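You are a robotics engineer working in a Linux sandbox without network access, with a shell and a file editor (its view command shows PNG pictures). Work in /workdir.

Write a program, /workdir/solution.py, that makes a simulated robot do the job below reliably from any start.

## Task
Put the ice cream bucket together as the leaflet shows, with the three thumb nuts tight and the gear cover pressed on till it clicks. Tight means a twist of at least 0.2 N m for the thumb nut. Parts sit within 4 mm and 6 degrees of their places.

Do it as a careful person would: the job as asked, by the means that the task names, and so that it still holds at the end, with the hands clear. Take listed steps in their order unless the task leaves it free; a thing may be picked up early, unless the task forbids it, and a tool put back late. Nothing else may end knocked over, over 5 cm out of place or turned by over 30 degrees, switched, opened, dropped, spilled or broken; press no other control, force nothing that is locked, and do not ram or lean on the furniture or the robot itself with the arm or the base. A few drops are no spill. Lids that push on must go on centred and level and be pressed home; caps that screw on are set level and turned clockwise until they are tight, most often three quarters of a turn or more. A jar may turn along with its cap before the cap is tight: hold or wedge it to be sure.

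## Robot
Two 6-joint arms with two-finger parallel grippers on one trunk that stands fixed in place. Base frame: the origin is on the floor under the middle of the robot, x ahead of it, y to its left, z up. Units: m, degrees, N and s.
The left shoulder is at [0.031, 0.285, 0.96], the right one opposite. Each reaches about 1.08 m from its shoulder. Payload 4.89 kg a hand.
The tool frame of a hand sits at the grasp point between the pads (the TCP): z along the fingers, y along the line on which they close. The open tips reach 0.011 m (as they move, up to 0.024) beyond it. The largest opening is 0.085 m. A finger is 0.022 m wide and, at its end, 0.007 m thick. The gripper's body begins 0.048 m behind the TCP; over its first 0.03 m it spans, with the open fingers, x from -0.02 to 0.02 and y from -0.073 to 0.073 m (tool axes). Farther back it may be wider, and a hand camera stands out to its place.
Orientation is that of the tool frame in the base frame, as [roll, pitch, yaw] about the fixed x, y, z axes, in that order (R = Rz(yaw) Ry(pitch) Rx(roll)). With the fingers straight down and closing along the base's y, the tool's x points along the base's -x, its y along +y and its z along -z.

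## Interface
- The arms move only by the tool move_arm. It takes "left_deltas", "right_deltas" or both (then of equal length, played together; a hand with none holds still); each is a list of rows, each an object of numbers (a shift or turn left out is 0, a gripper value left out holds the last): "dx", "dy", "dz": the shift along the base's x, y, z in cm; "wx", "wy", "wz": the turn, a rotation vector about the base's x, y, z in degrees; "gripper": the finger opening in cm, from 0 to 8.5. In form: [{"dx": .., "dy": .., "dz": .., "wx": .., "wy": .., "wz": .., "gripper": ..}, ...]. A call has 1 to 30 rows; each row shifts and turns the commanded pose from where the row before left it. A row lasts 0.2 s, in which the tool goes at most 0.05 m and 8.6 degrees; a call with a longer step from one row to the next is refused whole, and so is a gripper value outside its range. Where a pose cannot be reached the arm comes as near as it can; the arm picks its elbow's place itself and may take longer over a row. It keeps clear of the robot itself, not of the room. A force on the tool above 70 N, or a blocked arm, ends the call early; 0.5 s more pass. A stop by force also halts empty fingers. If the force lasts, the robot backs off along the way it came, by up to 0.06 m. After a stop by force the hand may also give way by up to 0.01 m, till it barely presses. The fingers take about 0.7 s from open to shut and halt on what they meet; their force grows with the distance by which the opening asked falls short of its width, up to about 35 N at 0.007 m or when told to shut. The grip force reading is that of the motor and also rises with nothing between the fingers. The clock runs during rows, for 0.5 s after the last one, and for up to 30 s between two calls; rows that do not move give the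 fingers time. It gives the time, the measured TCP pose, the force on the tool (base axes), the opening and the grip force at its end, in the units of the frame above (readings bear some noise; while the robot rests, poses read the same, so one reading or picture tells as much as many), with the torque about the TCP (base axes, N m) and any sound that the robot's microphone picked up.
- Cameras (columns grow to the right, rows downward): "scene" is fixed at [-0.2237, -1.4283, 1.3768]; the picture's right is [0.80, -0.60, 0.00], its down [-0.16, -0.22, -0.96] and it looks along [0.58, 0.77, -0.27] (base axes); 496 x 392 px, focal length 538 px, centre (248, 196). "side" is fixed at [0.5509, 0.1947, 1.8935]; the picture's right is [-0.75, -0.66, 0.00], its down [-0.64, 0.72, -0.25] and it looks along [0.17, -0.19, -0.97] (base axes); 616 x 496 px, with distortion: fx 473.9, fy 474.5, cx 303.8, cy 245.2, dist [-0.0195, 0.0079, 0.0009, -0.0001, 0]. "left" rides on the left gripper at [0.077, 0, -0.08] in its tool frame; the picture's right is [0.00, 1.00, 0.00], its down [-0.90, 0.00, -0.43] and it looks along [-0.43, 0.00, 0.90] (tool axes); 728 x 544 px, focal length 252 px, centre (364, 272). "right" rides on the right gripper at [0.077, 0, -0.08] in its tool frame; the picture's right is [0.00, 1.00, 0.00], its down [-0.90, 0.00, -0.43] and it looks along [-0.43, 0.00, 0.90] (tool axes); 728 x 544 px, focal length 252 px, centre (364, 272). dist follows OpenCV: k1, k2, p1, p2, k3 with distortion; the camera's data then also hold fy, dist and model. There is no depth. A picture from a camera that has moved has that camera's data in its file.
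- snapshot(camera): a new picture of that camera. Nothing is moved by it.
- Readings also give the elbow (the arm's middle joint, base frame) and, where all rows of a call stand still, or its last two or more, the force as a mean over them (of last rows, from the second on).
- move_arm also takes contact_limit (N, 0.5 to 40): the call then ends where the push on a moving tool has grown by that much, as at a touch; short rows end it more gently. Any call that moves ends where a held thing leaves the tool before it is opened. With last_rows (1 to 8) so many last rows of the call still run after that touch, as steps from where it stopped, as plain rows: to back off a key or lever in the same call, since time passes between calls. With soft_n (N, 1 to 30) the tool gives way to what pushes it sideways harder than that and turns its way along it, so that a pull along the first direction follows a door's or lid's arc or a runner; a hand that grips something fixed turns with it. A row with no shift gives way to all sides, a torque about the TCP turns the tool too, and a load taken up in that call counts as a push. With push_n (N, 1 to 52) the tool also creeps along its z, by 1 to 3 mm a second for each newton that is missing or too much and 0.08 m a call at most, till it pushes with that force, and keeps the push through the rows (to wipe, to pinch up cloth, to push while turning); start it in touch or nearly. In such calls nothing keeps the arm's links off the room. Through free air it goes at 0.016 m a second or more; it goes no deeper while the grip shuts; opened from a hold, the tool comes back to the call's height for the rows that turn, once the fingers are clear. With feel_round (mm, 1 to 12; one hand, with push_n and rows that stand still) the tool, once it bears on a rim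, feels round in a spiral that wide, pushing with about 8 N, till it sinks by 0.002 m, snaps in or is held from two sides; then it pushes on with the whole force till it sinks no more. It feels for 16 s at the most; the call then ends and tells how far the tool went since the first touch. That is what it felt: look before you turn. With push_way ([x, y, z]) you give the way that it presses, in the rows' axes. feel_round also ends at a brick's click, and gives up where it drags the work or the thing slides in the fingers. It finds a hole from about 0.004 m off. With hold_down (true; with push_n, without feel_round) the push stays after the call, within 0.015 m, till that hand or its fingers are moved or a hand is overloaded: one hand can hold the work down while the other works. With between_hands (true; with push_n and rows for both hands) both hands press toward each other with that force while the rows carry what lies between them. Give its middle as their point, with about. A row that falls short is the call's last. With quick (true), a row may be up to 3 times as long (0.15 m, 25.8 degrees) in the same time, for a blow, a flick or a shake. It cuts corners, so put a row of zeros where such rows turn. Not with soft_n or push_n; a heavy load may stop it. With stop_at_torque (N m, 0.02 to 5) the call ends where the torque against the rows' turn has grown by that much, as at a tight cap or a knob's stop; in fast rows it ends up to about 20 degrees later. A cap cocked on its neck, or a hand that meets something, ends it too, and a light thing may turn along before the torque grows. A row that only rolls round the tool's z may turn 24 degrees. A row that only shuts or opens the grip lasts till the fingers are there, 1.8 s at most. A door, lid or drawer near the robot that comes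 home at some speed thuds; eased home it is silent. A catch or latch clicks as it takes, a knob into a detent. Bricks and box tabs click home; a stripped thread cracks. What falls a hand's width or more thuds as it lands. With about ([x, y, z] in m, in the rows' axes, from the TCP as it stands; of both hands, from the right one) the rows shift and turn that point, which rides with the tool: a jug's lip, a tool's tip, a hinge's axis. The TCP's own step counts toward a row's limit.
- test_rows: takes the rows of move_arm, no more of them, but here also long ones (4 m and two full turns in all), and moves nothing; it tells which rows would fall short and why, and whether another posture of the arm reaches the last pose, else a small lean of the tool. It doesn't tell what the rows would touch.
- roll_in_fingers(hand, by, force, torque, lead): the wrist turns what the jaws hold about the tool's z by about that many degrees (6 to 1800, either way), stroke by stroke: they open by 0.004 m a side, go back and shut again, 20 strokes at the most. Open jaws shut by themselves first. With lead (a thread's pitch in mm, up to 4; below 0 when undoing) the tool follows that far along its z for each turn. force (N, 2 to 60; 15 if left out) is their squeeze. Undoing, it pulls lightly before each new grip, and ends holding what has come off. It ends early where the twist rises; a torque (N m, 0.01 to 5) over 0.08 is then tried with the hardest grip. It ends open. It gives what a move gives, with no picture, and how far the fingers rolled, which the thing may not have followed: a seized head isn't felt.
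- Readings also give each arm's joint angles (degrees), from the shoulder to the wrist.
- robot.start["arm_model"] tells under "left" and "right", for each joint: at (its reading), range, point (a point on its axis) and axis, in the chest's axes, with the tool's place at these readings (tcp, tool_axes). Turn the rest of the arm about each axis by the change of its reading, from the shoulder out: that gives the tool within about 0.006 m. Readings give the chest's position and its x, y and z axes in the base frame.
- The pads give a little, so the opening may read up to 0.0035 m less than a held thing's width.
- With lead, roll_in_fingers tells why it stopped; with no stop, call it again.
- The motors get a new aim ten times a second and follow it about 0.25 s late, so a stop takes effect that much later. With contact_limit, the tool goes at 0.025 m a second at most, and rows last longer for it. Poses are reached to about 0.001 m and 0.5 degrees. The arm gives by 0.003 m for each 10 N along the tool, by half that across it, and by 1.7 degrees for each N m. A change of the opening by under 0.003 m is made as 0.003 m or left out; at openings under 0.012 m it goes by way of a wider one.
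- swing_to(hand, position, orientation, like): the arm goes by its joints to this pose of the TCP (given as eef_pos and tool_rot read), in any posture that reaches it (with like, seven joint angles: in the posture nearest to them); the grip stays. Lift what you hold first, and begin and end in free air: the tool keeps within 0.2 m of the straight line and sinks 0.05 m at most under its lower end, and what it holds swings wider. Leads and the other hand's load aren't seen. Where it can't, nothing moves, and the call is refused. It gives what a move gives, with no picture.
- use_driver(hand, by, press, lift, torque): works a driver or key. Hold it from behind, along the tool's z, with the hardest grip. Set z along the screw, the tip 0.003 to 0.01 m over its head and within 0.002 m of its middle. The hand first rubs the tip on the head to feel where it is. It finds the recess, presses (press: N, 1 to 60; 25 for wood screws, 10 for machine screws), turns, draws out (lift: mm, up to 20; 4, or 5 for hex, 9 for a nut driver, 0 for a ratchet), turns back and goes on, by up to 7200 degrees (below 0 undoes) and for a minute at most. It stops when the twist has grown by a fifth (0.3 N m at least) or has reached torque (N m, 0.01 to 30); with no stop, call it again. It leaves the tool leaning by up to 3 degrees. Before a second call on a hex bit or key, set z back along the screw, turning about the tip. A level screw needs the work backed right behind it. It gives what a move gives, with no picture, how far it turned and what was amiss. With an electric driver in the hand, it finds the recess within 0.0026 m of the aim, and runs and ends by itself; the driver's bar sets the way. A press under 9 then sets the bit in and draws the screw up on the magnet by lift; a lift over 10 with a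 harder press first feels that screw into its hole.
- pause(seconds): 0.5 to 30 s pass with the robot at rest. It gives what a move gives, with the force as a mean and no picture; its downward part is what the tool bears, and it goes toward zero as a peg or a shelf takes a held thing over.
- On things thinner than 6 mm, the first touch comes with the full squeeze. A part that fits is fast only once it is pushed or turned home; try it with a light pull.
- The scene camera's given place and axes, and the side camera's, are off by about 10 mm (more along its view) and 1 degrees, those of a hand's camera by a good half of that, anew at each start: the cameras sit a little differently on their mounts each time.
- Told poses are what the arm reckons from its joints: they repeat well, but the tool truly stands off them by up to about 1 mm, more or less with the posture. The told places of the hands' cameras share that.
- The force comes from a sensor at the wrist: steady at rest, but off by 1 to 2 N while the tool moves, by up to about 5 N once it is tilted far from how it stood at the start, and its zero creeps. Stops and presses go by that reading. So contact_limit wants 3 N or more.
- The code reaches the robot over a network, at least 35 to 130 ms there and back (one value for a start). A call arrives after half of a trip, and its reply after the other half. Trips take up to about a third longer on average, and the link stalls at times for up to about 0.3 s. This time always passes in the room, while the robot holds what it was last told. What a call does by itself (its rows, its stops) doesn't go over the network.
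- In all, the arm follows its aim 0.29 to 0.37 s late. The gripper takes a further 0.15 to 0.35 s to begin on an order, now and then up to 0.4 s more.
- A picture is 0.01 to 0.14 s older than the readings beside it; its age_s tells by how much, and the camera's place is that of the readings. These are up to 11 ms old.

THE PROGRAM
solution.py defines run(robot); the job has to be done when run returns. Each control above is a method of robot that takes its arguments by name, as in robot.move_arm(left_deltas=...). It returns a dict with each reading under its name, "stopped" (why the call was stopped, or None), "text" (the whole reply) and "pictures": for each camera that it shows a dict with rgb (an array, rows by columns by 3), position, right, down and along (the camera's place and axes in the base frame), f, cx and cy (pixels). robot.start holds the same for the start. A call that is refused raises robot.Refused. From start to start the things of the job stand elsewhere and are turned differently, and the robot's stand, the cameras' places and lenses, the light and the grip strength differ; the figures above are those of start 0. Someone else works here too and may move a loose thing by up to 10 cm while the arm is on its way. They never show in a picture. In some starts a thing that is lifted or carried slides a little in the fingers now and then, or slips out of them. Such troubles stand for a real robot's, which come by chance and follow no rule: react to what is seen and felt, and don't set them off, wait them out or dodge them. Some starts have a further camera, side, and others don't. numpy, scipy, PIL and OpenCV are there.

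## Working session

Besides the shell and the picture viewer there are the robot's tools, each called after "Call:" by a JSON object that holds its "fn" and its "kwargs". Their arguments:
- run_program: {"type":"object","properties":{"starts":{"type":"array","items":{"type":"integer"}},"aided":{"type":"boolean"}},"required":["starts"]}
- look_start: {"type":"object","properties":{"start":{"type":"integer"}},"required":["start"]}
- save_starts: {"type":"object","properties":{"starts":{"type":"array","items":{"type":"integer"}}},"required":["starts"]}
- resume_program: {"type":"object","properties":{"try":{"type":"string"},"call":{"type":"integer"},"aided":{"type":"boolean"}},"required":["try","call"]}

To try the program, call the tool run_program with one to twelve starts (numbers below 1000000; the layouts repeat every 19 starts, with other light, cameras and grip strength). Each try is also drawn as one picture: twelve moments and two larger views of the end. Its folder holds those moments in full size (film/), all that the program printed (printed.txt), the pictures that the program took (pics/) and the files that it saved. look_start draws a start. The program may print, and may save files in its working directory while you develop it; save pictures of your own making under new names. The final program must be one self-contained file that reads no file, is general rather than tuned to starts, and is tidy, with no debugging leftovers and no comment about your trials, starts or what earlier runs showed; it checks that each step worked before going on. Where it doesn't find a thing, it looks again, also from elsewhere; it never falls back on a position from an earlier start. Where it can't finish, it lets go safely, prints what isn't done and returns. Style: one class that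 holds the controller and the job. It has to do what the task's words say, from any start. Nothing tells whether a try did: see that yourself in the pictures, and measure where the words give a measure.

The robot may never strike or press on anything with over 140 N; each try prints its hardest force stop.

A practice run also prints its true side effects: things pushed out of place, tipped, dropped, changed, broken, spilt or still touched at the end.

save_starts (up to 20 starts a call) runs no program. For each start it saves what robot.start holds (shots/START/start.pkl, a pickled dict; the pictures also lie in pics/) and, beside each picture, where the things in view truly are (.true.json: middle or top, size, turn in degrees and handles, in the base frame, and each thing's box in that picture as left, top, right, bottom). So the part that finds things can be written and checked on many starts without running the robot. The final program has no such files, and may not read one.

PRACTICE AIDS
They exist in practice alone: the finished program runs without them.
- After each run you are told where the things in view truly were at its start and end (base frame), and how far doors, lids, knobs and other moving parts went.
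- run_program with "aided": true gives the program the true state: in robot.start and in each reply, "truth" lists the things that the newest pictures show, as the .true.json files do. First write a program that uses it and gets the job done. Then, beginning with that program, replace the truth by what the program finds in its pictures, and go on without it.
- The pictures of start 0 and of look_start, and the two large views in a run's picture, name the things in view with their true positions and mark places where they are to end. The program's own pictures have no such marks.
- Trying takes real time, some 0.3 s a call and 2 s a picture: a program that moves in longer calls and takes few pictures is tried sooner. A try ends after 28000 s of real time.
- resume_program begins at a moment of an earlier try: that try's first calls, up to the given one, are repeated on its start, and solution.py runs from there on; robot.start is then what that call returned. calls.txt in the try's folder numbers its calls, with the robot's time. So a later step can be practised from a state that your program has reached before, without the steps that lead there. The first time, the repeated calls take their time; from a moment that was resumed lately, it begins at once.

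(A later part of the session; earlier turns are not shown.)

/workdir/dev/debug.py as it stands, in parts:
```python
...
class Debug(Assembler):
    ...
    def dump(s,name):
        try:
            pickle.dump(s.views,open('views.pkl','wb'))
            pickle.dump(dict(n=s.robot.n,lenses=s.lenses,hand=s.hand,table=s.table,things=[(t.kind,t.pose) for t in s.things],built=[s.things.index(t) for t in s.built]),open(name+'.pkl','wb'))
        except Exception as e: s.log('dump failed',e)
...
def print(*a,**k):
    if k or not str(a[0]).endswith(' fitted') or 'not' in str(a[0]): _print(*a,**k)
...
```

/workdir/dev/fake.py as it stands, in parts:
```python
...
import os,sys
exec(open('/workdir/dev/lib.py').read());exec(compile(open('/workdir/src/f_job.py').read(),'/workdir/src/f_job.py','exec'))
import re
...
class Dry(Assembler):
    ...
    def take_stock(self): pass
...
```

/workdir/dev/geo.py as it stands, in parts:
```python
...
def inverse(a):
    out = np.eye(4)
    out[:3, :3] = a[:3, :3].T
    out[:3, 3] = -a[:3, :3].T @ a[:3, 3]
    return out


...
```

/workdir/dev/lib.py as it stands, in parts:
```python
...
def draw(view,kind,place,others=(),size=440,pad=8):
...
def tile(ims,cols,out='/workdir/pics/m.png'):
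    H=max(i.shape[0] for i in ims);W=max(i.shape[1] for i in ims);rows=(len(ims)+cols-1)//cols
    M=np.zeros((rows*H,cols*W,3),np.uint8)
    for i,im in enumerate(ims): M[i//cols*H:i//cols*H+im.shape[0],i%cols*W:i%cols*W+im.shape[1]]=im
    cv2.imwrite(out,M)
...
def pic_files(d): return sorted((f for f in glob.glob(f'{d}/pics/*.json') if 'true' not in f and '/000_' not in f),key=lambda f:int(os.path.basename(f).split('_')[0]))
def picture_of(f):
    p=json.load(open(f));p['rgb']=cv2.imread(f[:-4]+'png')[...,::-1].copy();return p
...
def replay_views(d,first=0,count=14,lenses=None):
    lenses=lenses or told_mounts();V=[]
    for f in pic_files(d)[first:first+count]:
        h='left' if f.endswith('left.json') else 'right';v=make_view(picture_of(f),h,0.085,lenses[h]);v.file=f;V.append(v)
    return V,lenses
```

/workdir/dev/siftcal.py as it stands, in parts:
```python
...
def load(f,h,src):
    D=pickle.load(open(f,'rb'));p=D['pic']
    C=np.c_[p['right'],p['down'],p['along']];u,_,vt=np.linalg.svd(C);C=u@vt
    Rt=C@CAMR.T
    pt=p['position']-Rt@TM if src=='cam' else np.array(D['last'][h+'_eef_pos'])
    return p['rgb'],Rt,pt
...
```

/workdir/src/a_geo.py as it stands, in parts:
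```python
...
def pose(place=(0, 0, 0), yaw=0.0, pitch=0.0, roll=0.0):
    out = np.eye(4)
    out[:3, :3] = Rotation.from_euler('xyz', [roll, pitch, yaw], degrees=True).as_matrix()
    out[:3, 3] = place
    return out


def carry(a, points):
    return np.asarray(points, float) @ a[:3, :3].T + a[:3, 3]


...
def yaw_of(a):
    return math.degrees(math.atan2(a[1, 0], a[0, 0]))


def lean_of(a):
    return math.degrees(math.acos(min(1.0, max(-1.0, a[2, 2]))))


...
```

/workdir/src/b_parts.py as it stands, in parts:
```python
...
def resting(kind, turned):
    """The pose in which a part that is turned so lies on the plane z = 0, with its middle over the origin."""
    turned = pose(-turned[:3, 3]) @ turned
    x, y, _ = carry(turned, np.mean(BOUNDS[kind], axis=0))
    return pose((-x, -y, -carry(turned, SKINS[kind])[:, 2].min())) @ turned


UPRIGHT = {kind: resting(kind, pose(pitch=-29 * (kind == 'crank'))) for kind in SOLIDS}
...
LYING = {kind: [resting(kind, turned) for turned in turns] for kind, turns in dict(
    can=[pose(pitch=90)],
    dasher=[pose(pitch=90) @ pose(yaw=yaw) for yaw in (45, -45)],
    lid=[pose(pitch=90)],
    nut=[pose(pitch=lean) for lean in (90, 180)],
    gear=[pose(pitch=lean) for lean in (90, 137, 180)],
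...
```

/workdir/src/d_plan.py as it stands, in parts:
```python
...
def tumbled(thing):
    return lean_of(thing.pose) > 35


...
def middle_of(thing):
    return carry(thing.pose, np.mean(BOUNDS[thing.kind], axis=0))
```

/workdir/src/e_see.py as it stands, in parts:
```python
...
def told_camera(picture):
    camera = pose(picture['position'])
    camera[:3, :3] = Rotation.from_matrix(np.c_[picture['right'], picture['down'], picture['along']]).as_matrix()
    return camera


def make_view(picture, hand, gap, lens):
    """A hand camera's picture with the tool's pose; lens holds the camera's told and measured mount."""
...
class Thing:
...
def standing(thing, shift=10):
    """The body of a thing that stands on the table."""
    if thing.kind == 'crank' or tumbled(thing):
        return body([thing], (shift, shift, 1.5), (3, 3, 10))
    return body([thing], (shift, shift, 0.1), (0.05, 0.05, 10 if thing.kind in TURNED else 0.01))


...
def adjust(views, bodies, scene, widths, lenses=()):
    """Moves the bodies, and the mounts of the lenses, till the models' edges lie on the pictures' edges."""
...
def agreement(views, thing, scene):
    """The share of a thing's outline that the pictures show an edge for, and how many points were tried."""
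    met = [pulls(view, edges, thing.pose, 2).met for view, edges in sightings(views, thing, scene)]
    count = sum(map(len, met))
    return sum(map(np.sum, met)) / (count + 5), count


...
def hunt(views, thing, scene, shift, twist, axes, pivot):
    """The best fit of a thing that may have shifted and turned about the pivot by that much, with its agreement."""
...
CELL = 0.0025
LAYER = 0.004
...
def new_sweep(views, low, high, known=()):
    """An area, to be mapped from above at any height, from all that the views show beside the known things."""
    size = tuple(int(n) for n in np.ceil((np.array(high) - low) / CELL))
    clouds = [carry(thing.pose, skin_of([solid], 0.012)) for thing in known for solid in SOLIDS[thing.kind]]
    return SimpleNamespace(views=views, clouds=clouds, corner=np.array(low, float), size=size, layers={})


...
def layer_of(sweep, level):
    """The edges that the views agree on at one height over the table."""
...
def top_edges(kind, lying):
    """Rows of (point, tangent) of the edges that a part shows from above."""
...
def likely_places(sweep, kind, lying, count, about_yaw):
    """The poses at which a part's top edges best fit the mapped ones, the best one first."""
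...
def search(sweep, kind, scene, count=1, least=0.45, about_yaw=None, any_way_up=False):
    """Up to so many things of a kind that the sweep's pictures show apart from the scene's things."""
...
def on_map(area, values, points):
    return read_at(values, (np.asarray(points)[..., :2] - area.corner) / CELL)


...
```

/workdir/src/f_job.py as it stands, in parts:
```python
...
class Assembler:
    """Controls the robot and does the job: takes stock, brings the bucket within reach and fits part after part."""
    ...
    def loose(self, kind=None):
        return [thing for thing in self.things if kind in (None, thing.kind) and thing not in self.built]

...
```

Call:
{"fn": "run_program", "kwargs": {"starts": [100,101,102,103,104,105,106,107,108,109,110,111]}}

```text
start 100: the program ran to its end; ended at 1069 s after 383 calls; force stops 0; side effects: none; picture: runs/022_start100/film.png
truly, at the start (base frame, m): ice cream bucket middle [0.786, -0.09, 0.827], turned -146.0 degrees; cream can middle [1.093, -0.221, 0.797], turned 69.0 degrees; dasher middle [0.805, -0.321, 0.822], turned -82.0 degrees; can lid middle [0.945, -0.477, 0.754], turned -46.0 degrees; gear frame middle [0.879, 0.259, 0.763], turned -177.0 degrees; crown gear middle [0.701, 0.194, 0.751], turned -120.0 degrees; bucket crank middle [0.699, -0.444, 0.802], turned -86.0 degrees; gear cover middle [0.745, -0.591, 0.773], turned 179.0 degrees; thumb nut middle [0.703, 0.433, 0.748], turned 36.0 degrees; thumb nut middle [0.662, 0.264, 0.748], turned -23.0 degrees; thumb nut middle [0.837, 0.428, 0.748], turned -120.0 degrees; crank rest middle [0.697, -0.413, 0.792], turned -86.0 degrees
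truly, at the end (base frame, m): ice cream bucket middle [0.746, -0.032, 0.827], turned -146.0 degrees; cream can middle [0.737, -0.038, 0.813], turned 83.0 degrees; dasher middle [0.737, -0.038, 0.842], turned -146.0 degrees; can lid middle [0.738, -0.038, 0.875], turned -13.0 degrees; gear frame middle [0.742, -0.036, 0.915], turned -146.0 degrees; crown gear middle [0.701, 0.194, 0.751], turned -120.0 degrees; bucket crank middle [0.699, -0.444, 0.802], turned -86.0 degrees; gear cover middle [0.745, -0.591, 0.773], turned 179.0 degrees; thumb nut middle [0.723, 0.386, 0.754], turned 139.0 degrees; thumb nut middle [0.773, -0.145, 0.912], turned -94.0 degrees; thumb nut middle [0.83, 0.025, 0.912], turned -176.0 degrees; crank rest middle [0.697, -0.413, 0.792], turned -86.0 degrees
the can slipped out of the fingers; trying again
can fitted
dasher fitted
the lid slipped out of the fingers; trying again
lid fitted
frame fitted
nut fitted
the nut slipped out of the fingers; trying again
nut fitted
the nut slipped out of the fingers; trying again
the nut slipped out of the fingers; trying again
the nut is lost. Not done: nut, gear, crank, cover

start 101: the program ran to its end; ended at 1340 s after 440 calls; force stops 0; side effects: none; picture: runs/022_start101/film.png
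truly, at the start (base frame, m): ice cream bucket middle [0.847, -0.126, 0.827], turned -88.0 degrees; cream can middle [0.963, -0.351, 0.797], turned -81.0 degrees; dasher middle [0.721, -0.321, 0.822], turned 169.0 degrees; can lid middle [0.979, -0.546, 0.754], turned 114.0 degrees; gear frame middle [0.899, 0.147, 0.763], turned -11.0 degrees; crown gear middle [0.758, 0.36, 0.751], turned 54.0 degrees; bucket crank middle [0.68, -0.498, 0.802], turned -90.0 degrees; gear cover middle [0.79, -0.56, 0.773], turned 110.0 degrees; thumb nut middle [0.705, 0.029, 0.748], turned -88.0 degrees; thumb nut middle [0.664, -0.053, 0.748], turned 105.0 degrees; thumb nut middle [0.722, 0.173, 0.748], turned -117.0 degrees; crank rest middle [0.68, -0.467, 0.792], turned -90.0 degrees
truly, at the end (base frame, m): ice cream bucket middle [0.768, -0.125, 0.827], turned -90.0 degrees; cream can middle [0.769, -0.138, 0.813], turned -62.0 degrees; dasher middle [0.769, -0.138, 0.843], turned -90.0 degrees; can lid middle [0.769, -0.138, 0.875], turned 144.0 degrees; gear frame middle [0.769, -0.133, 0.915], turned -90.0 degrees; crown gear middle [0.77, -0.139, 0.915], turned 23.0 degrees; bucket crank middle [0.769, -0.24, 0.896], turned -90.0 degrees; gear cover middle [0.769, -0.138, 0.937], turned -89.0 degrees; thumb nut middle [0.878, -0.166, 0.912], turned -138.0 degrees; thumb nut middle [0.768, -0.024, 0.912], turned 27.0 degrees; thumb nut middle [0.659, -0.167, 0.912], turned -165.0 degrees; crank rest middle [0.68, -0.467, 0.792], turned -90.0 degrees
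the nut slipped out of the fingers; trying again
can fitted
dasher fitted
lid fitted
frame fitted
nut fitted
nut fitted
nut fitted
gear fitted
crank fitted
cover fitted

start 102: the program ran to its end; ended at 1229 s after 415 calls; force stops 0; side effects: none; picture: runs/022_start102/film.png
truly, at the start (base frame, m): ice cream bucket middle [0.817, -0.054, 0.827], turned 0.0 degrees; cream can middle [0.875, -0.344, 0.797], turned 86.0 degrees; dasher middle [0.741, -0.343, 0.822], turned -75.0 degrees; can lid middle [1.112, -0.413, 0.754], turned -95.0 degrees; gear frame middle [0.835, 0.247, 0.763], turned 74.0 degrees; crown gear middle [0.631, 0.24, 0.751], turned -113.0 degrees; bucket crank middle [0.982, -0.224, 0.766], turned 2.0 degrees; gear cover middle [0.789, -0.482, 0.773], turned 37.0 degrees; thumb nut middle [0.663, 0.023, 0.748], turned 173.0 degrees; thumb nut middle [0.648, 0.133, 0.748], turned -98.0 degrees; thumb nut middle [0.651, 0.362, 0.748], turned -122.0 degrees; crank rest middle [0.653, -0.461, 0.792], turned -90.0 degrees
truly, at the end (base frame, m): ice cream bucket middle [0.665, -0.153, 0.827], turned -2.0 degrees; cream can middle [0.677, -0.153, 0.813], turned 97.0 degrees; dasher middle [0.677, -0.152, 0.842], turned -2.0 degrees; can lid middle [0.677, -0.153, 0.875], turned -97.0 degrees; gear frame middle [0.671, -0.152, 0.915], turned -2.0 degrees; crown gear middle [0.677, -0.152, 0.915], turned -142.0 degrees; bucket crank middle [0.779, -0.156, 0.896], turned -2.0 degrees; gear cover middle [0.676, -0.152, 0.937], turned -2.0 degrees; thumb nut middle [0.71, -0.045, 0.912], turned 140.0 degrees; thumb nut middle [0.564, -0.149, 0.912], turned -146.0 degrees; thumb nut middle [0.702, -0.264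, 0.912], turned 160.0 degrees; crank rest middle [0.653, -0.461, 0.792], turned -90.0 degrees
can fitted
dasher fitted
lid fitted
frame fitted
nut fitted
nut fitted
nut fitted
gear fitted
crank fitted
cover fitted

start 103: the program ran to its end; ended at 1378 s after 445 calls; force stops 0; side effects: none; picture: runs/022_start103/film.png
truly, at the start (base frame, m): ice cream bucket middle [0.859, -0.045, 0.827], turned -101.0 degrees; cream can middle [1.098, -0.243, 0.797], turned -156.0 degrees; dasher middle [0.927, -0.28, 0.822], turned 131.0 degrees; can lid middle [0.835, -0.518, 0.754], turned -4.0 degrees; gear frame middle [0.839, 0.247, 0.763], turned -89.0 degrees; crown gear middle [0.664, 0.349, 0.751], turned 89.0 degrees; bucket crank middle [0.661, -0.199, 0.766], turned 75.0 degrees; gear cover middle [0.803, -0.372, 0.773], turned -103.0 degrees; thumb nut middle [0.683, 0.038, 0.748], turned 1.0 degrees; thumb nut middle [0.722, 0.485, 0.748], turned -106.0 degrees; thumb nut middle [0.721, 0.427, 0.748], turned -22.0 degrees; crank rest middle [0.703, -0.361, 0.792], turned -90.0 degrees
truly, at the end (base frame, m): ice cream bucket middle [0.742, -0.045, 0.827], turned -101.0 degrees; cream can middle [0.739, -0.058, 0.813], turned -112.0 degrees; dasher middle [0.739, -0.058, 0.842], turned 79.0 degrees; can lid middle [0.739, -0.058, 0.875], turned 30.0 degrees; gear frame middle [0.74, -0.052, 0.915], turned -101.0 degrees; crown gear middle [0.739, -0.058, 0.915], turned 62.0 degrees; bucket crank middle [0.719, -0.157, 0.896], turned -102.0 degrees; gear cover middle [0.739, -0.057, 0.937], turned -102.0 degrees; thumb nut middle [0.84, -0.107, 0.912], turned -26.0 degrees; thumb nut middle [0.626, -0.064, 0.912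], turned -172.0 degrees; thumb nut middle [0.761, 0.054, 0.912], turned -76.0 degrees; crank rest middle [0.703, -0.361, 0.792], turned -90.0 degrees
can fitted
dasher fitted
lid fitted
frame fitted
nut fitted
nut fitted
the nut does not sit right; trying again
nut fitted
gear fitted
crank fitted
cover fitted

start 104: the program ran to its end; ended at 1230 s after 406 calls; force stops 0; side effects: none; picture: runs/022_start104/film.png
truly, at the start (base frame, m): ice cream bucket middle [0.833, -0.028, 0.827], turned -1.0 degrees; cream can middle [1.02, -0.301, 0.797], turned -151.0 degrees; dasher middle [0.77, -0.286, 0.822], turned -51.0 degrees; can lid middle [0.99, -0.461, 0.754], turned 46.0 degrees; gear frame middle [0.813, 0.262, 0.763], turned 96.0 degrees; crown gear middle [0.663, 0.444, 0.751], turned 9.0 degrees; bucket crank middle [0.662, -0.14, 0.766], turned 92.0 degrees; gear cover middle [0.801, -0.453, 0.773], turned 34.0 degrees; thumb nut middle [0.645, 0.073, 0.748], turned -171.0 degrees; thumb nut middle [0.651, 0.012, 0.748], turned -86.0 degrees; thumb nut middle [0.639, 0.13, 0.748], turned 84.0 degrees; crank rest middle [0.653, -0.361, 0.792], turned -90.0 degrees
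truly, at the end (base frame, m): ice cream bucket middle [0.715, -0.062, 0.827], turned 0.0 degrees; cream can middle [0.727, -0.062, 0.813], turned -135.0 degrees; dasher middle [0.728, -0.062, 0.842], turned 1.0 degrees; can lid middle [0.727, -0.062, 0.875], turned 76.0 degrees; gear frame middle [0.723, -0.062, 0.915], turned 0.0 degrees; crown gear middle [0.729, -0.062, 0.915], turned -36.0 degrees; bucket crank middle [0.831, -0.061, 0.896], turned 0.0 degrees; gear cover middle [0.728, -0.062, 0.937], turned 1.0 degrees; thumb nut middle [0.614, -0.063, 0.912], turned 156.0 degrees; thumb nut middle [0.755, 0.047, 0.912], turned -176.0 degrees; thumb nut middle [0.757, -0.171, 0.912], turned 21.0 degrees; crank rest middle [0.653, -0.361, 0.792], turned -90.0 degrees
can fitted
the dasher does not lie as it did; trying again
dasher fitted
lid fitted
frame fitted
nut fitted
nut fitted
nut fitted
gear fitted
crank fitted
cover fitted

start 105: the program ran to its end; ended at 1256 s after 434 calls; force stops 0; side effects: none; picture: runs/022_start105/film.png
truly, at the start (base frame, m): ice cream bucket middle [0.83, -0.013, 0.827], turned 0.0 degrees; cream can middle [0.944, -0.296, 0.797], turned -110.0 degrees; dasher middle [0.64, -0.23, 0.822], turned -91.0 degrees; can lid middle [0.786, -0.269, 0.754], turned 155.0 degrees; gear frame middle [0.834, 0.262, 0.763], turned -94.0 degrees; crown gear middle [0.631, 0.293, 0.751], turned -157.0 degrees; bucket crank middle [0.652, -0.083, 0.766], turned 75.0 degrees; gear cover middle [0.897, -0.485, 0.773], turned 48.0 degrees; thumb nut middle [0.673, 0.195, 0.748], turned 79.0 degrees; thumb nut middle [0.729, 0.43, 0.748], turned -152.0 degrees; thumb nut middle [0.625, -0.006, 0.748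], turned 163.0 degrees; crank rest middle [0.653, -0.361, 0.792], turned -90.0 degrees
truly, at the end (base frame, m): ice cream bucket middle [0.692, -0.014, 0.827], turned 0.0 degrees; cream can middle [0.705, -0.015, 0.813], turned -95.0 degrees; dasher middle [0.704, -0.014, 0.843], turned 0.0 degrees; can lid middle [0.705, -0.014, 0.875], turned 169.0 degrees; gear frame middle [0.699, -0.014, 0.915], turned 0.0 degrees; crown gear middle [0.703, -0.013, 0.915], turned 168.0 degrees; bucket crank middle [0.807, -0.014, 0.896], turned 0.0 degrees; gear cover middle [0.704, -0.014, 0.937], turned 0.0 degrees; thumb nut middle [0.734, 0.095, 0.912], turned 56.0 degrees; thumb nut middle [0.733, -0.123, 0.912], turned 129.0 degrees; thumb nut middle [0.592, -0.013, 0.912], turned 142.0 degrees; crank rest middle [0.653, -0.361, 0.792], turned -90.0 degrees
the crank slipped out of the fingers; trying again
can fitted
dasher fitted
lid fitted
frame fitted
the nut slipped out of the fingers; trying again
nut fitted
nut fitted
nut fitted
the gear slipped out of the fingers; trying again
gear fitted
crank fitted
cover fitted

start 106: the program ran to its end; ended at 1142 s after 391 calls; force stops 0; side effects: none; picture: runs/022_start106/film.png
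truly, at the start (base frame, m): ice cream bucket middle [0.801, -0.001, 0.827], turned 1.0 degrees; cream can middle [0.865, -0.256, 0.797], turned -81.0 degrees; dasher middle [0.65, -0.249, 0.822], turned 30.0 degrees; can lid middle [1.026, -0.262, 0.754], turned 46.0 degrees; gear frame middle [0.836, 0.294, 0.763], turned -85.0 degrees; crown gear middle [0.63, 0.398, 0.751], turned 101.0 degrees; bucket crank middle [0.635, -0.429, 0.802], turned -87.0 degrees; gear cover middle [0.756, -0.388, 0.773], turned -96.0 degrees; thumb nut middle [0.597, 0.247, 0.748], turned -74.0 degrees; thumb nut middle [0.637, 0.041, 0.748], turned 154.0 degrees; thumb nut middle [0.647, 0.329, 0.748], turned -111.0 degrees; crank rest middle [0.633, -0.398, 0.792], turned -87.0 degrees
truly, at the end (base frame, m): ice cream bucket middle [0.703, -0.003, 0.827], turned 0.0 degrees; cream can middle [0.715, -0.003, 0.813], turned -66.0 degrees; dasher middle [0.715, -0.003, 0.843], turned -1.0 degrees; can lid middle [0.716, -0.003, 0.875], turned 65.0 degrees; gear frame middle [0.709, -0.003, 0.915], turned 0.0 degrees; crown gear middle [0.714, -0.003, 0.915], turned 69.0 degrees; bucket crank middle [0.817, -0.003, 0.896], turned 0.0 degrees; gear cover middle [0.714, -0.003, 0.937], turned 0.0 degrees; thumb nut middle [0.602, -0.002, 0.912], turned -123.0 degrees; thumb nut middle [0.745, 0.106, 0.912], turned 119.0 degrees; thumb nut middle [0.744, -0.112, 0.912], turned -177.0 degrees; crank rest middle [0.633, -0.398, 0.792], turned -87.0 degrees
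can fitted
dasher fitted
lid fitted
frame fitted
nut fitted
nut fitted
nut fitted
the gear slipped out of the fingers; trying again
gear fitted
crank fitted
cover fitted

start 107: the program ran to its end; ended at 1248 s after 415 calls; force stops 0; side effects: none; picture: runs/022_start107/film.png
truly, at the start (base frame, m): ice cream bucket middle [0.736, 0.058, 0.827], turned -177.0 degrees; cream can middle [0.974, -0.261, 0.797], turned -37.0 degrees; dasher middle [0.725, -0.146, 0.822], turned 111.0 degrees; can lid middle [1.001, -0.458, 0.754], turned -28.0 degrees; gear frame middle [0.846, 0.438, 0.763], turned 93.0 degrees; crown gear middle [0.635, 0.388, 0.751], turned -52.0 degrees; bucket crank middle [0.72, -0.345, 0.802], turned -100.0 degrees; gear cover middle [0.992, -0.066, 0.773], turned -28.0 degrees; thumb nut middle [0.777, 0.255, 0.748], turned -136.0 degrees; thumb nut middle [0.663, 0.264, 0.748], turned -164.0 degrees; thumb nut middle [0.646, 0.47, 0.748], turned -158.0 degrees
truly, at the end (base frame, m): ice cream bucket middle [0.735, 0.06, 0.827], turned -177.0 degrees; cream can middle [0.722, 0.06, 0.813], turned -3.0 degrees; dasher middle [0.723, 0.059, 0.842], turned -177.0 degrees; can lid middle [0.721, 0.059, 0.875], turned 5.0 degrees; gear frame middle [0.727, 0.06, 0.915], turned -176.0 degrees; crown gear middle [0.723, 0.059, 0.915], turned -76.0 degrees; bucket crank middle [0.621, 0.053, 0.896], turned -176.0 degrees; gear cover middle [0.722, 0.059, 0.937], turned -176.0 degrees; thumb nut middle [0.7, -0.052, 0.912], turned 166.0 degrees; thumb nut middle [0.835, 0.066, 0.912], turned 156.0 degrees; thumb nut middle [0.687, 0.166, 0.912], turned 142.0 degrees
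can fitted
dasher fitted
lid fitted
frame fitted
nut fitted
nut fitted
nut fitted
gear fitted
the crank does not go in; trying again
crank fitted
cover fitted

start 108: the program ran to its end; ended at 1248 s after 428 calls; force stops 0; side effects: none; picture: runs/022_start108/film.png
truly, at the start (base frame, m): ice cream bucket middle [0.725, 0.021, 0.827], turned -86.0 degrees; cream can middle [0.949, -0.032, 0.797], turned -71.0 degrees; dasher middle [0.69, -0.182, 0.822], turned 60.0 degrees; can lid middle [1.046, -0.258, 0.754], turned 66.0 degrees; gear frame middle [0.809, 0.3, 0.763], turned 84.0 degrees; crown gear middle [0.63, 0.381, 0.751], turned 83.0 degrees; bucket crank middle [0.638, -0.354, 0.802], turned -105.0 degrees; gear cover middle [0.835, -0.31, 0.773], turned 120.0 degrees; thumb nut middle [0.891, 0.117, 0.748], turned -65.0 degrees; thumb nut middle [0.6, 0.308, 0.748], turned -6.0 degrees; thumb nut middle [0.615, 0.515, 0.748], turned -23.0 degrees; crank rest middle [0.646, -0.324, 0.792], turned -105.0 degrees
truly, at the end (base frame, m): ice cream bucket middle [0.686, 0.021, 0.827], turned -85.0 degrees; cream can middle [0.688, 0.008, 0.813], turned -64.0 degrees; dasher middle [0.687, 0.009, 0.843], turned 95.0 degrees; can lid middle [0.687, 0.008, 0.875], turned 86.0 degrees; gear frame middle [0.686, 0.014, 0.915], turned -85.0 degrees; crown gear middle [0.686, 0.009, 0.915], turned 43.0 degrees; bucket crank middle [0.694, -0.093, 0.896], turned -86.0 degrees; gear cover middle [0.686, 0.009, 0.937], turned -86.0 degrees; thumb nut middle [0.798, -0.011, 0.912], turned -108.0 degrees; thumb nut middle [0.677, 0.122, 0.912], turned -61.0 degrees; thumb nut middle [0.581, -0.029, 0.912], turned -111.0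 degrees; crank rest middle [0.646, -0.324, 0.792], turned -105.0 degrees
can fitted
dasher fitted
the lid is not where it was; trying again
lid fitted
the frame slipped out of the fingers; trying again
frame fitted
nut fitted
nut fitted
the nut slipped out of the fingers; trying again
nut fitted
gear fitted
crank fitted
the cover slipped out of the fingers; trying again
the cover is not where it was; trying again
cover fitted

start 109: the program ran to its end; ended at 1355 s after 469 calls; force stops 0; side effects: none; picture: runs/022_start109/film.png
truly, at the start (base frame, m): ice cream bucket middle [0.748, -0.033, 0.827], turned 1.0 degrees; cream can middle [0.975, -0.158, 0.797], turned -17.0 degrees; dasher middle [0.796, -0.234, 0.822], turned -20.0 degrees; can lid middle [0.97, -0.367, 0.754], turned -145.0 degrees; gear frame middle [0.835, 0.291, 0.763], turned -98.0 degrees; crown gear middle [0.642, 0.418, 0.751], turned 103.0 degrees; bucket crank middle [0.634, -0.409, 0.802], turned -117.0 degrees; gear cover middle [0.781, -0.391, 0.773], turned 1.0 degrees; thumb nut middle [0.609, 0.282, 0.748], turned -61.0 degrees; thumb nut middle [0.961, 0.03, 0.748], turned 115.0 degrees; thumb nut middle [0.63, 0.194, 0.748], turned 80.0 degrees; crank rest middle [0.649, -0.381, 0.792], turned -117.0 degrees
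truly, at the end (base frame, m): ice cream bucket middle [0.748, -0.035, 0.827], turned 0.0 degrees; cream can middle [0.761, -0.034, 0.813], turned -4.0 degrees; dasher middle [0.761, -0.035, 0.842], turned 0.0 degrees; can lid middle [0.761, -0.035, 0.875], turned -130.0 degrees; gear frame middle [0.755, -0.036, 0.915], turned 0.0 degrees; crown gear middle [0.761, -0.035, 0.915], turned 59.0 degrees; bucket crank middle [0.862, -0.036, 0.896], turned 0.0 degrees; gear cover middle [0.76, -0.036, 0.937], turned 0.0 degrees; thumb nut middle [0.79, -0.144, 0.912], turned -140.0 degrees; thumb nut middle [0.79, 0.074, 0.912], turned 83.0 degrees; thumb nut middle [0.647, -0.035, 0.912], turned 43.0 degrees; crank rest middle [0.649, -0.381, 0.792], turned -117.0 degrees
can fitted
dasher fitted
lid fitted
frame fitted
nut fitted
the nut slipped out of the fingers; trying again
nut fitted
nut fitted
gear fitted
the crank does not go in; trying again
the crank slipped out of the fingers
crank fitted
cover fitted

start 110: the program ran to its end; ended at 2352 s after 930 calls; force stops 0; side effects: none; picture: runs/022_start110/film.png
truly, at the start (base frame, m): ice cream bucket middle [0.879, 0.01, 0.827], turned 93.0 degrees; cream can middle [0.953, -0.188, 0.797], turned -109.0 degrees; dasher middle [0.814, -0.253, 0.822], turned -154.0 degrees; can lid middle [0.975, -0.342, 0.754], turned 13.0 degrees; gear frame middle [0.888, 0.35, 0.763], turned -86.0 degrees; crown gear middle [0.686, 0.093, 0.751], turned -76.0 degrees; bucket crank middle [0.696, -0.236, 0.802], turned -84.0 degrees; gear cover middle [0.833, -0.385, 0.773], turned -32.0 degrees; thumb nut middle [0.706, -0.098, 0.748], turned 108.0 degrees; thumb nut middle [0.905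, 0.527, 0.748], turned 110.0 degrees; thumb nut middle [0.708, 0.17, 0.748], turned -136.0 degrees; crank rest middle [0.693, -0.205, 0.792], turned -84.0 degrees
truly, at the end (base frame, m): ice cream bucket middle [0.733, 0.102, 0.827], turned 89.0 degrees; cream can middle [0.733, 0.113, 0.813], turned -81.0 degrees; dasher middle [0.734, 0.112, 0.842], turned -91.0 degrees; can lid middle [0.733, 0.113, 0.875], turned 42.0 degrees; gear frame middle [0.733, 0.108, 0.915], turned 89.0 degrees; crown gear middle [0.734, 0.113, 0.915], turned -77.0 degrees; bucket crank middle [0.734, 0.217, 0.896], turned 89.0 degrees; gear cover middle [0.8, -0.375, 0.773], turned -35.0 degrees; thumb nut middle [0.732, 0.001, 0.912], turned -36.0 degrees; thumb nut middle [0.842, 0.142, 0.912], turned 64.0 degrees; thumb nut middle [0.624, 0.145, 0.912], turned 144.0 degrees
can fitted
dasher fitted
lid fitted
frame fitted
nut fitted
nut fitted
nut fitted
the gear slipped out of the fingers; trying again
gear fitted
the crank does not sit right; trying again
crank fitted
the cover slipped out of the fingers; trying again
the cover slipped out of the fingers; trying again
the cover could not be fitted. Not done: cover

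start 111: the program ran to its end; ended at 1272 s after 421 calls; force stops 0; side effects: none; picture: runs/022_start111/film.png
truly, at the start (base frame, m): ice cream bucket middle [0.841, -0.069, 0.827], turned -87.0 degrees; cream can middle [0.999, -0.276, 0.797], turned -46.0 degrees; dasher middle [0.784, -0.28, 0.822], turned -154.0 degrees; can lid middle [0.828, -0.558, 0.754], turned -76.0 degrees; gear frame middle [0.878, 0.213, 0.763], turned -91.0 degrees; crown gear middle [0.725, 0.429, 0.751], turned -150.0 degrees; bucket crank middle [0.657, -0.239, 0.766], turned 99.0 degrees; gear cover middle [0.825, -0.427, 0.773], turned -91.0 degrees; thumb nut middle [0.651, 0.077, 0.748], turned -148.0 degrees; thumb nut middle [0.706, 0.126, 0.748], turned -170.0 degrees; thumb nut middle [0.693, 0.247, 0.748], turned -87.0 degrees; crank rest middle [0.703, -0.411, 0.792], turned -90.0 degrees
truly, at the end (base frame, m): ice cream bucket middle [0.726, -0.03, 0.827], turned -87.0 degrees; cream can middle [0.726, -0.042, 0.813], turned -29.0 degrees; dasher middle [0.726, -0.041, 0.842], turned -87.0 degrees; can lid middle [0.727, -0.042, 0.875], turned -30.0 degrees; gear frame middle [0.726, -0.037, 0.915], turned -88.0 degrees; crown gear middle [0.726, -0.042, 0.915], turned 168.0 degrees; bucket crank middle [0.73, -0.145, 0.896], turned -88.0 degrees; gear cover middle [0.726, -0.042, 0.937], turned -87.0 degrees; thumb nut middle [0.619, -0.076, 0.912], turned -178.0 degrees; thumb nut middle [0.837, -0.067, 0.912], turned -167.0 degrees; thumb nut middle [0.722, 0.071, 0.912], turned -130.0 degrees; crank rest middle [0.703, -0.411, 0.792], turned -90.0 degrees
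can fitted
dasher fitted
the lid slipped out of the fingers; trying again
lid fitted
frame fitted
nut fitted
nut fitted
the nut slipped out of the fingers; trying again
nut fitted
gear fitted
crank fitted
cover fitted
```

```bash
cd /workdir && ls runs/022_start100 runs/022_start110 | head -30; ls runs/022_start100/pics | wc -l; tail -5 runs/022_start100/calls.txt | cut -c1-200; grep -n "left the tool" runs/022_start100/calls.txt | cut -c1-200; ls runs/022_start100/pics | tail -8
```

```text
runs/022_start100:
calls.txt
film
film.png
pics
printed.txt
solution.py

runs/022_start110:
calls.txt
film
film.png
pics
printed.txt
solution.py
330
379 1060.5 s move_arm
380 1060.5 s snapshot
381 1063.8 s move_arm
382 1063.8 s snapshot
383 1069.2 s move_arm
420_left.json
420_left.png
422_left.json
422_left.png
425_left.json
425_left.png
427_left.json
427_left.png
```

View /workdir/runs/022_start100/film.png

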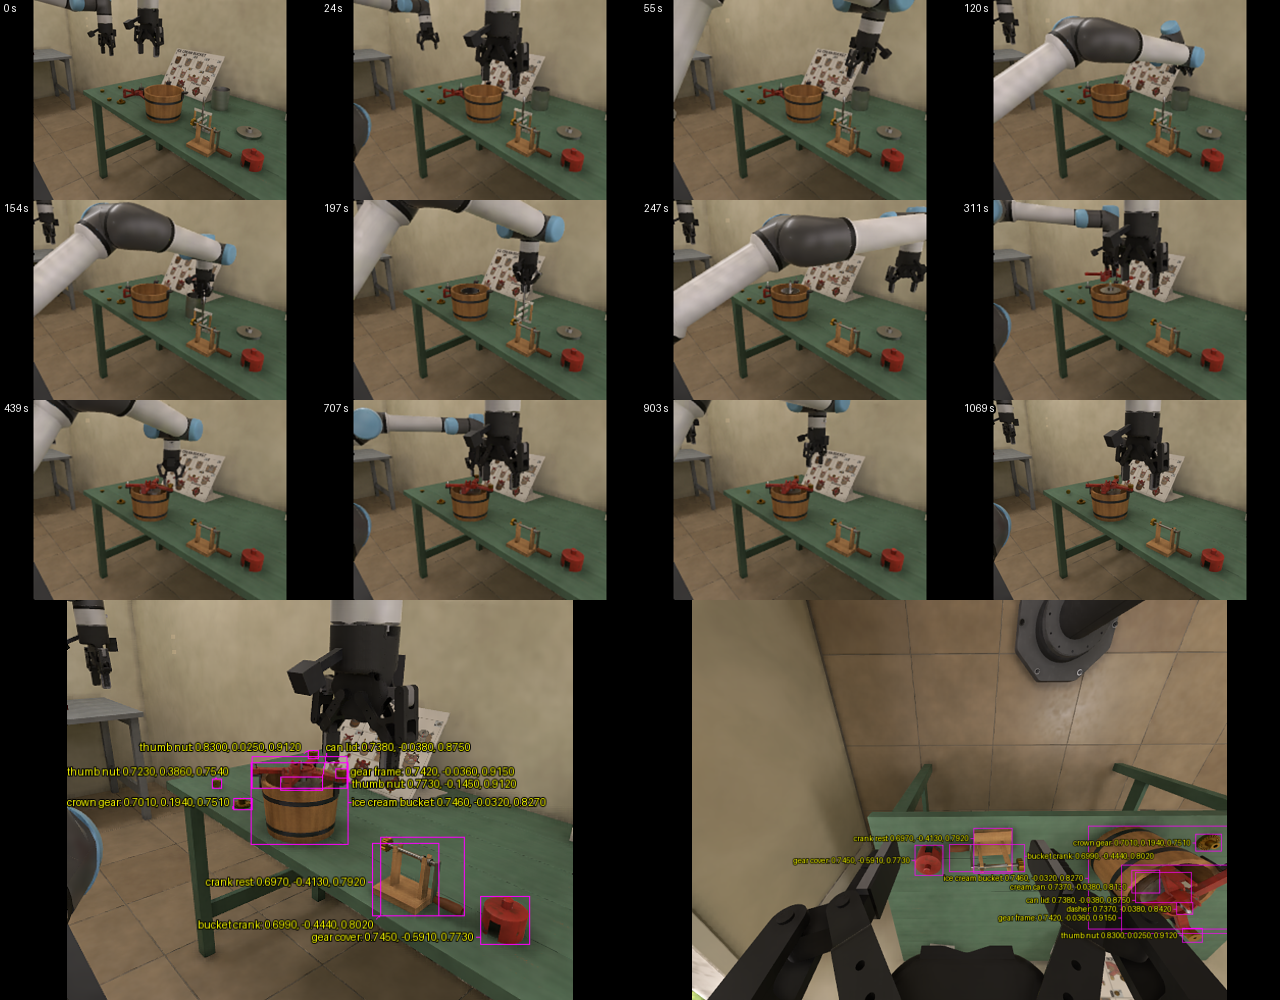

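```bash
cd /workdir && cat dev/t9.py; cat > /tmp/a.py <<'E'
exec(open('/workdir/dev/lib.py').read())
d='runs/022_start100';fs=pic_files(d);print(len(fs))
P=np.array([0.723,0.386,0.754]);ims=[]
for i,f in enumerate(fs):
    p=picture_of(f);C=told_camera(p);s=carry(inverse(C),P);uv=s[:2]/s[2]*p['f']+(p['cx'],p['cy'])
    n=int(os.path.basename(f).split('_')[0])
    if n>255: print(n,f[-10:-5],np.round(C[:3,3],2),'d %.2f'%np.linalg.norm(s),uv.round() if s[2]>0 else '',end=' | ')
    if n>255 and s[2]>0 and np.linalg.norm(s)<0.33 and 10<uv[0]<718 and 10<uv[1]<534:
        A=np.array([[4,0,100-4*uv[0]],[0,4,100-4*uv[1]]]);im=cv2.warpAffine(p['rgb'][...,::-1].copy(),A,(200,200),flags=cv2.INTER_CUBIC);cv2.putText(im,str(n),(2,14),0,0.5,(255,255,255));ims.append(im)
tile(ims[:24],8)
E
python /tmp/a.py | cut -c1-1800
```

```text
# replay search_near on recorded views: t9.py run kind first last [reach]
import sys;ARGS=sys.argv[1:];sys.argv=['x'];exec(open('/workdir/dev/fake.py').read())
def replay(d,kind,a,b,reach=0.17,near=None):
    R=run_views(d);ns=[n for n in R if a<=n<=b];V=[get_view(R,n)[0] for n in ns];th=get_view(R,ns[-1])[1];S=pickle.load(open(f'{d}/end.pkl','rb'))
    c=[t for t in th if t.kind==kind];t=c[-1] if near is None else min(c,key=lambda t:np.linalg.norm(t.pose[:2,3]-near))
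    others=[o for o in th if o is not t];m=middle_of(t)[:2];sp=reach+np.ptp(SKINS[kind][:,:2])/2;t0=time.time()
    tr=[x for v in V for x in ((v.truth.get('things') if isinstance(v.truth,dict) else v.truth) or []) if NAMES.get(x['name'])==kind and x['centre'][2]<0.85]
    print(d,ns,'truth',{(tuple(x['centre']),x['tilt']) for x in tr})
    for f in search(new_sweep(V,m-sp,m+sp,others),kind,others,3,least=0.3,any_way_up=True): print('   ',middle_of(f)*1000,round(lean_of(f.pose)),'%.2f/%d'%agreement(V,f,others),'%.0fs'%(time.time()-t0))
if __name__=='__main__' and ARGS: replay(ARGS[0],ARGS[1],*map(int,ARGS[2:4]),*map(float,ARGS[4:5]))
161
260 _left [0.76 0.11 1.11] d 0.45 [544. 217.] | 262 _left [0.73 0.1  1.05] d 0.41 [568. 254.] | 264 _left [0.76 0.23 1.05] d 0.34 [467. -22.] | 266 _left [0.77 0.18 1.06] d 0.38 [532. 210.] | 268 _left [0.77 0.18 0.9 ] d 0.26 [686. 266.] | 270 _left [0.77 0.18 0.85] d 0.23 [813. 314.] | 273 _left [0.77 0.18 0.9 ] d 0.26 [685. 268.] | 275 _left [ 0.76 -0.    1.05] d 0.49 [672. 236.] | 277 _left [ 0.76 -0.    1.03] d 0.48 [697. 242.] | 280 _left [ 0.76 -0.    1.02] d 0.48 [700. 241.] | 282 _left [ 0.76 -0.    1.03] d 0.48 [695. 241.] | 292 _left [0.73 0.04 1.05] d 0.45 [721.  50.] | 295 _left [0.82 0.12 1.05] d 0.41 [ 243. -344.] | 297 _left [0.63 0.41 1.07] d 0.33 [327. 225.] | 299 _left [0.63 0.41 0.9 ] d 0.17 [293. 289.] | 301 _left [0.63 0.41 0.85] d 0.14 [263. 344.] | 306 _left [0.63 0.41 0.93] d 0.20 [302. 270.] | 308 _left [0.6  0.4  1.05] d 0.33 [326. 253.] | 310 _left [0.64 0.52 1.05] d 0.34 [358. 282.] | 312 _left [0.63 0.43 1.06] d 0.33 [327. 235.] | 314 _left [0.63 0.43 0.9 ] d 0.18 [297. 307.] | 316 _left [0.63 0.43 0.85] d 0.14 [271. 363.] | 322 _left [0.63 0.43 0.94] d 0.22 [308. 278.] | 324 _left [0.59 0.43 1.05] d 0.33 [328.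 261.] | 326 _left [0.67 0.33 1.05] d 0.31 [336. 218.] | 328 _left [0.79 0.37 1.05] d 0.31 [387. 215.] | 331 _left [0.67 0.54 1.05] d 0.34 [368. 283.] | 333 _left [0.79 0.5  1.05] d 0.33 [403. 257.] | 336 right [ 0.52 -0.35  1.2 ] d 0.88 [746. 266.] | 338 right [ 0.75 -0.42  1.14] d 0.90 [1034.   63.] | 340 right [ 0.75 -0.14  1.14] d 0.65 [721. 161.] | 342 right [ 0.65 -0.05  1.13] d 0.58 [586. 292.] | 345 right [ 0.75 -0.1   1.11] d 0.61 [  504. -1026.] | 347 right [ 0.76 -0.49  1.09] d 0.94 [377. 435.] | 349 right [ 0.87 -0.29  1.13] d 0.78 [123. 391.] | 352 _left [0.52 0.35 1.2 ] d 0.49 [384. 266.] | 354 _left [0.75 0.42 1.15] d 0.
```

View /workdir/pics/m.png

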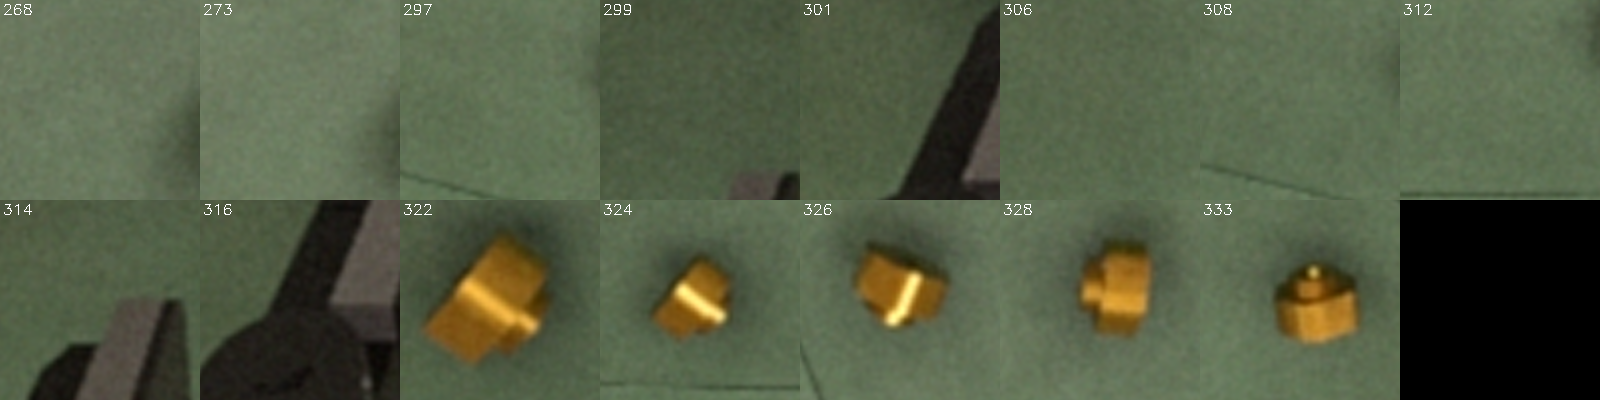

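```bash
cd /workdir && cat > dev/plain.py <<'E'
# replay helpers for runs of the plain build
import sys;ARGS=sys.argv[1:];sys.argv=['x'];exec(open('/workdir/dev/fake.py').read())
def stock(d):
    c=f'/tmp/stock_{os.path.basename(d)}.pkl'
    if not os.path.exists(c):
        V,L=replay_views(d);a=Assembler.__new__(Assembler);a.lenses=L;a.things=[];a.built=[];a.table=None;a.survey=lambda n:V;a.take_stock()
        pickle.dump((L,a.table,[(t.kind,t.pose) for t in a.things]),open(c,'wb'))
    L,T,th=pickle.load(open(c,'rb'));a=Assembler.__new__(Assembler);a.lenses=L;a.table=T;a.things=[Thing(*x) for x in th];a.built=a.loose('bucket') if not setattr(a,'built',[]) else 0;a.load=None
    return a
def views(d,a,first,last,gap=0.085):
    out=[]
    for f in pic_files(d):
        n=int(os.path.basename(f).split('_')[0]);h='left' if f.endswith('left.json') else 'right'
        if first<=n<=last: v=make_view(picture_of(f),h,gap,a.lenses[h]);v.n=n;out.append(v)
    return out
E
cat > /tmp/a.py <<'E'
exec(open('/workdir/dev/plain.py').read())
d='runs/022_start100';a=stock(d);V=views(d,a,322,333)
nut=Thing('nut',pose((0.703,0.433,0.74)));others=[t for t in a.things if t.kind in('gear','crank','cover','rest')]
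m=middle_of(nut)[:2];sp=0.17+0.0135
sw=new_sweep(V,m-sp,m+sp,others)
for ly in [UPRIGHT['nut']]+LYING['nut']:
    print('lean',lean_of(ly))
    for p in likely_places(sw,'nut',ly,4,None):
        t=Thing('nut',p);b=middle_of(t),yaw_of(p);adjust(V,[standing(t)],others,(8,6,4,3,2,2) if tumbled(t) else (4,3,2,2));print('  ',b[0]*1000,'->',middle_of(t)*1000,t.pose[:3,2],'%.2f/%d'%agreement(V,t,others))
F=search(sw,'nut',others,3,0.2,any_way_up=True);print([(middle_of(f),lean_of(f.pose),agreement(V,f,others)) for f in F],on_map(a.table,a.table.inside,middle_of(F[0])))
tile([draw(v,'nut',F[0].pose,size=260) for v in V],6)
E
python /tmp/a.py
```

```text
lean 0.0
   [724.5 382.  748.2] -> [723.7  382.22 748.2 ] [ 0. -0.  1.] 0.28/339
   [637.  527.  748.2] -> [635.87 526.43 748.2 ] [0. 0. 1.] 0.05/328
   [609.5 292.  748.2] -> [609.07 291.31 748.2 ] [ 0. -0.  1.] 0.11/302
   [609.5 477.  748.2] -> [609.39 476.77 748.2 ] [-0. -0.  1.] 0.09/347
lean 89.99999999999999
   [729.5  379.5  753.24] -> [727.94 378.56 751.62] [-0.69  0.72 -0.01] 0.19/365
   [719.5  392.   753.24] -> [719.29 392.75 753.91] [ 0.74 -0.67  0.01] 0.18/383
   [712.   372.   753.24] -> [710.32 372.2  753.14] [ 0.74  0.67 -0.08] 0.10/372
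   [742.   389.5  753.24] -> [741.47 390.2  753.99] [-0.99 -0.16 -0.01] 0.12/363
lean 180.0
   [724.5 382.  748.2] -> [724.12 382.22 749.32] [-0.01 -0.   -1.  ] 0.24/498
   [634.5 532.  748.2] -> [634.17 533.   747.97] [-0.   -0.01 -1.  ] 0.06/492
   [609.5 362.  748.2] -> [608.08 361.74 748.43] [-0.04 -0.   -1.  ] 0.09/495
   [749.5 529.5 748.2] -> [751.37 529.93 748.05] [ 0.   -0.01 -1.  ] 0.09/489
[(array([0.72, 0.38, 0.75]), 0.00035578295744227565, (np.float64(0.2761627906976744), 339)), (array([0.86, 0.61, 0.75]), 91.88630480093076, (np.float64(0.22727272727272727), 193)), (array([0.71, 0.4 , 0.75]), 89.51800981402593, (np.float64(0.21122994652406418), 369))] 0.11
```

View /workdir/pics/m.png

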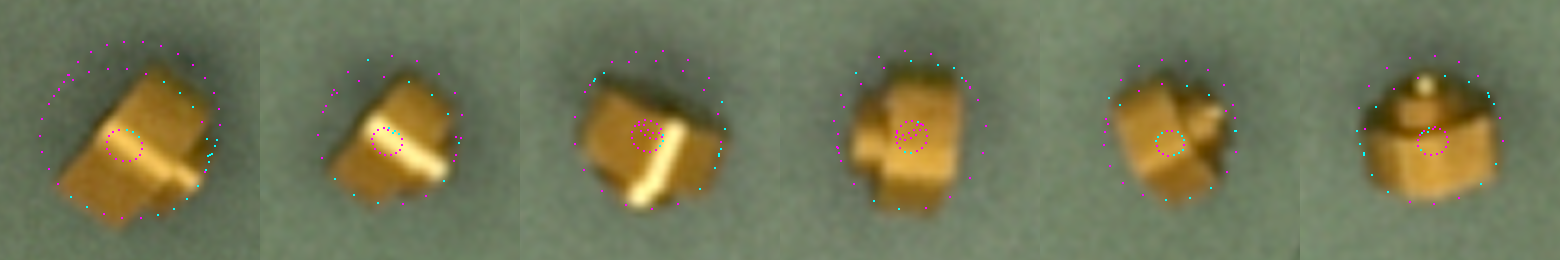

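```bash
cd /workdir && cat > /tmp/a.py <<'E'
exec(open('/workdir/dev/plain.py').read())
d='runs/022_start100';a=stock(d);V=views(d,a,322,333)
others=[]
ly=LYING['nut'][0];best=None
for yaw in range(0,360,20):
    p=pose((0.723,0.386,0.74),yaw)@ly
    t0=time.time();q,s=hunt(V,Thing('nut',p),[],(6,6,1),(2,2,12),np.eye(3),p[:3,3])
    t=Thing('nut',q);print(yaw,middle_of(t)*1000,q[:3,2],'%.2f'%s,'%.1fs'%(time.time()-t0))
    if best is None or s>best[0]: best=s,q
sw=new_sweep(V,(0.68,0.345),(0.77,0.43))
ims=[draw(v,'nut',best[1],size=260) for v in V]
for lv in (1,3,4,5,6,7):
    A,B=layer_of(sw,lv);m=np.hypot(A,B);h=(np.degrees(np.arctan2(B,A))%360/2).astype(np.uint8)
    im=cv2.cvtColor(np.dstack([h,np.full_like(h,255),np.clip(m*400,0,255).astype(np.uint8)]),cv2.COLOR_HSV2BGR);im=cv2.resize(im,None,fx=7,fy=7,interpolation=cv2.INTER_NEAREST)
    E=top_edges('nut',resting('nut',best[1]));P=E[:,0]+np.r_[middle_of(Thing('nut',best[1]))[:2],0]
    for x,y,z in P:
        if round(z/LAYER)==lv: cv2.circle(im,(int(((x-0.68)/CELL+.5)*7),int(((y-0.345)/CELL+.5)*7)),2,(255,255,255),-1)
    ims.append(im)
print(len(E),np.round(E[:,0,2]*1000))
tile(ims,6)
E
python /tmp/a.py
```

```text
0 [721.62 381.95 753.85] [ 1.   -0.   -0.01] 0.19 0.3s
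20 [722.94 382.25 753.56] [0.96 0.27 0.03] 0.22 0.3s
40 [723.21 382.32 754.09] [0.59 0.8  0.06] 0.33 0.3s
60 [723.8  384.04 754.6 ] [0.33 0.94 0.03] 0.26 0.3s
80 [722.84 384.95 754.38] [0.14 0.99 0.03] 0.22 0.3s
100 [724.93 381.35 753.43] [-0.22  0.97  0.02] 0.25 0.3s
120 [725.79 380.76 753.73] [-0.6   0.8   0.05] 0.26 0.3s
140 [725.69 380.98 754.22] [-0.6   0.8   0.03] 0.27 0.3s
160 [727.57 382.03 753.97] [-0.83  0.55  0.02] 0.25 0.3s
180 [725.66 382.3  754.26] [-1.    0.01  0.04] 0.27 0.3s
200 [727.14 384.02 751.84] [-0.73 -0.68 -0.06] 0.33 0.3s
220 [725.18 385.03 753.9 ] [-0.65 -0.76 -0.03] 0.45 0.3s
240 [725.29 384.59 752.85] [-0.61 -0.79 -0.01] 0.42 0.3s
260 [723.37 385.69 753.07] [-0.16 -0.99  0.03] 0.28 0.3s
280 [722.82 385.76 753.97] [-0.09 -1.    0.04] 0.30 0.3s
300 [724.78 381.31 752.12] [ 0.64 -0.77 -0.04] 0.25 0.3s
320 [724.49 381.44 751.94] [ 0.62 -0.78 -0.05] 0.25 0.3s
340 [723.52 385.57 754.11] [ 0.98 -0.22 -0.03] 0.22 0.3s
46 [24. 25. 26. 27. 27. 27. 27. 26. 25. 24. 24. 25. 26. 26. 27. 27. 26. 26. 25. 24. 14. 14. 13. 13. 13. 13. 14. 14. 13. 13. 13. 13. 20. 21. 21. 21. 21. 20. 11. 11. 11. 11. 14. 14. 14. 14.]
```

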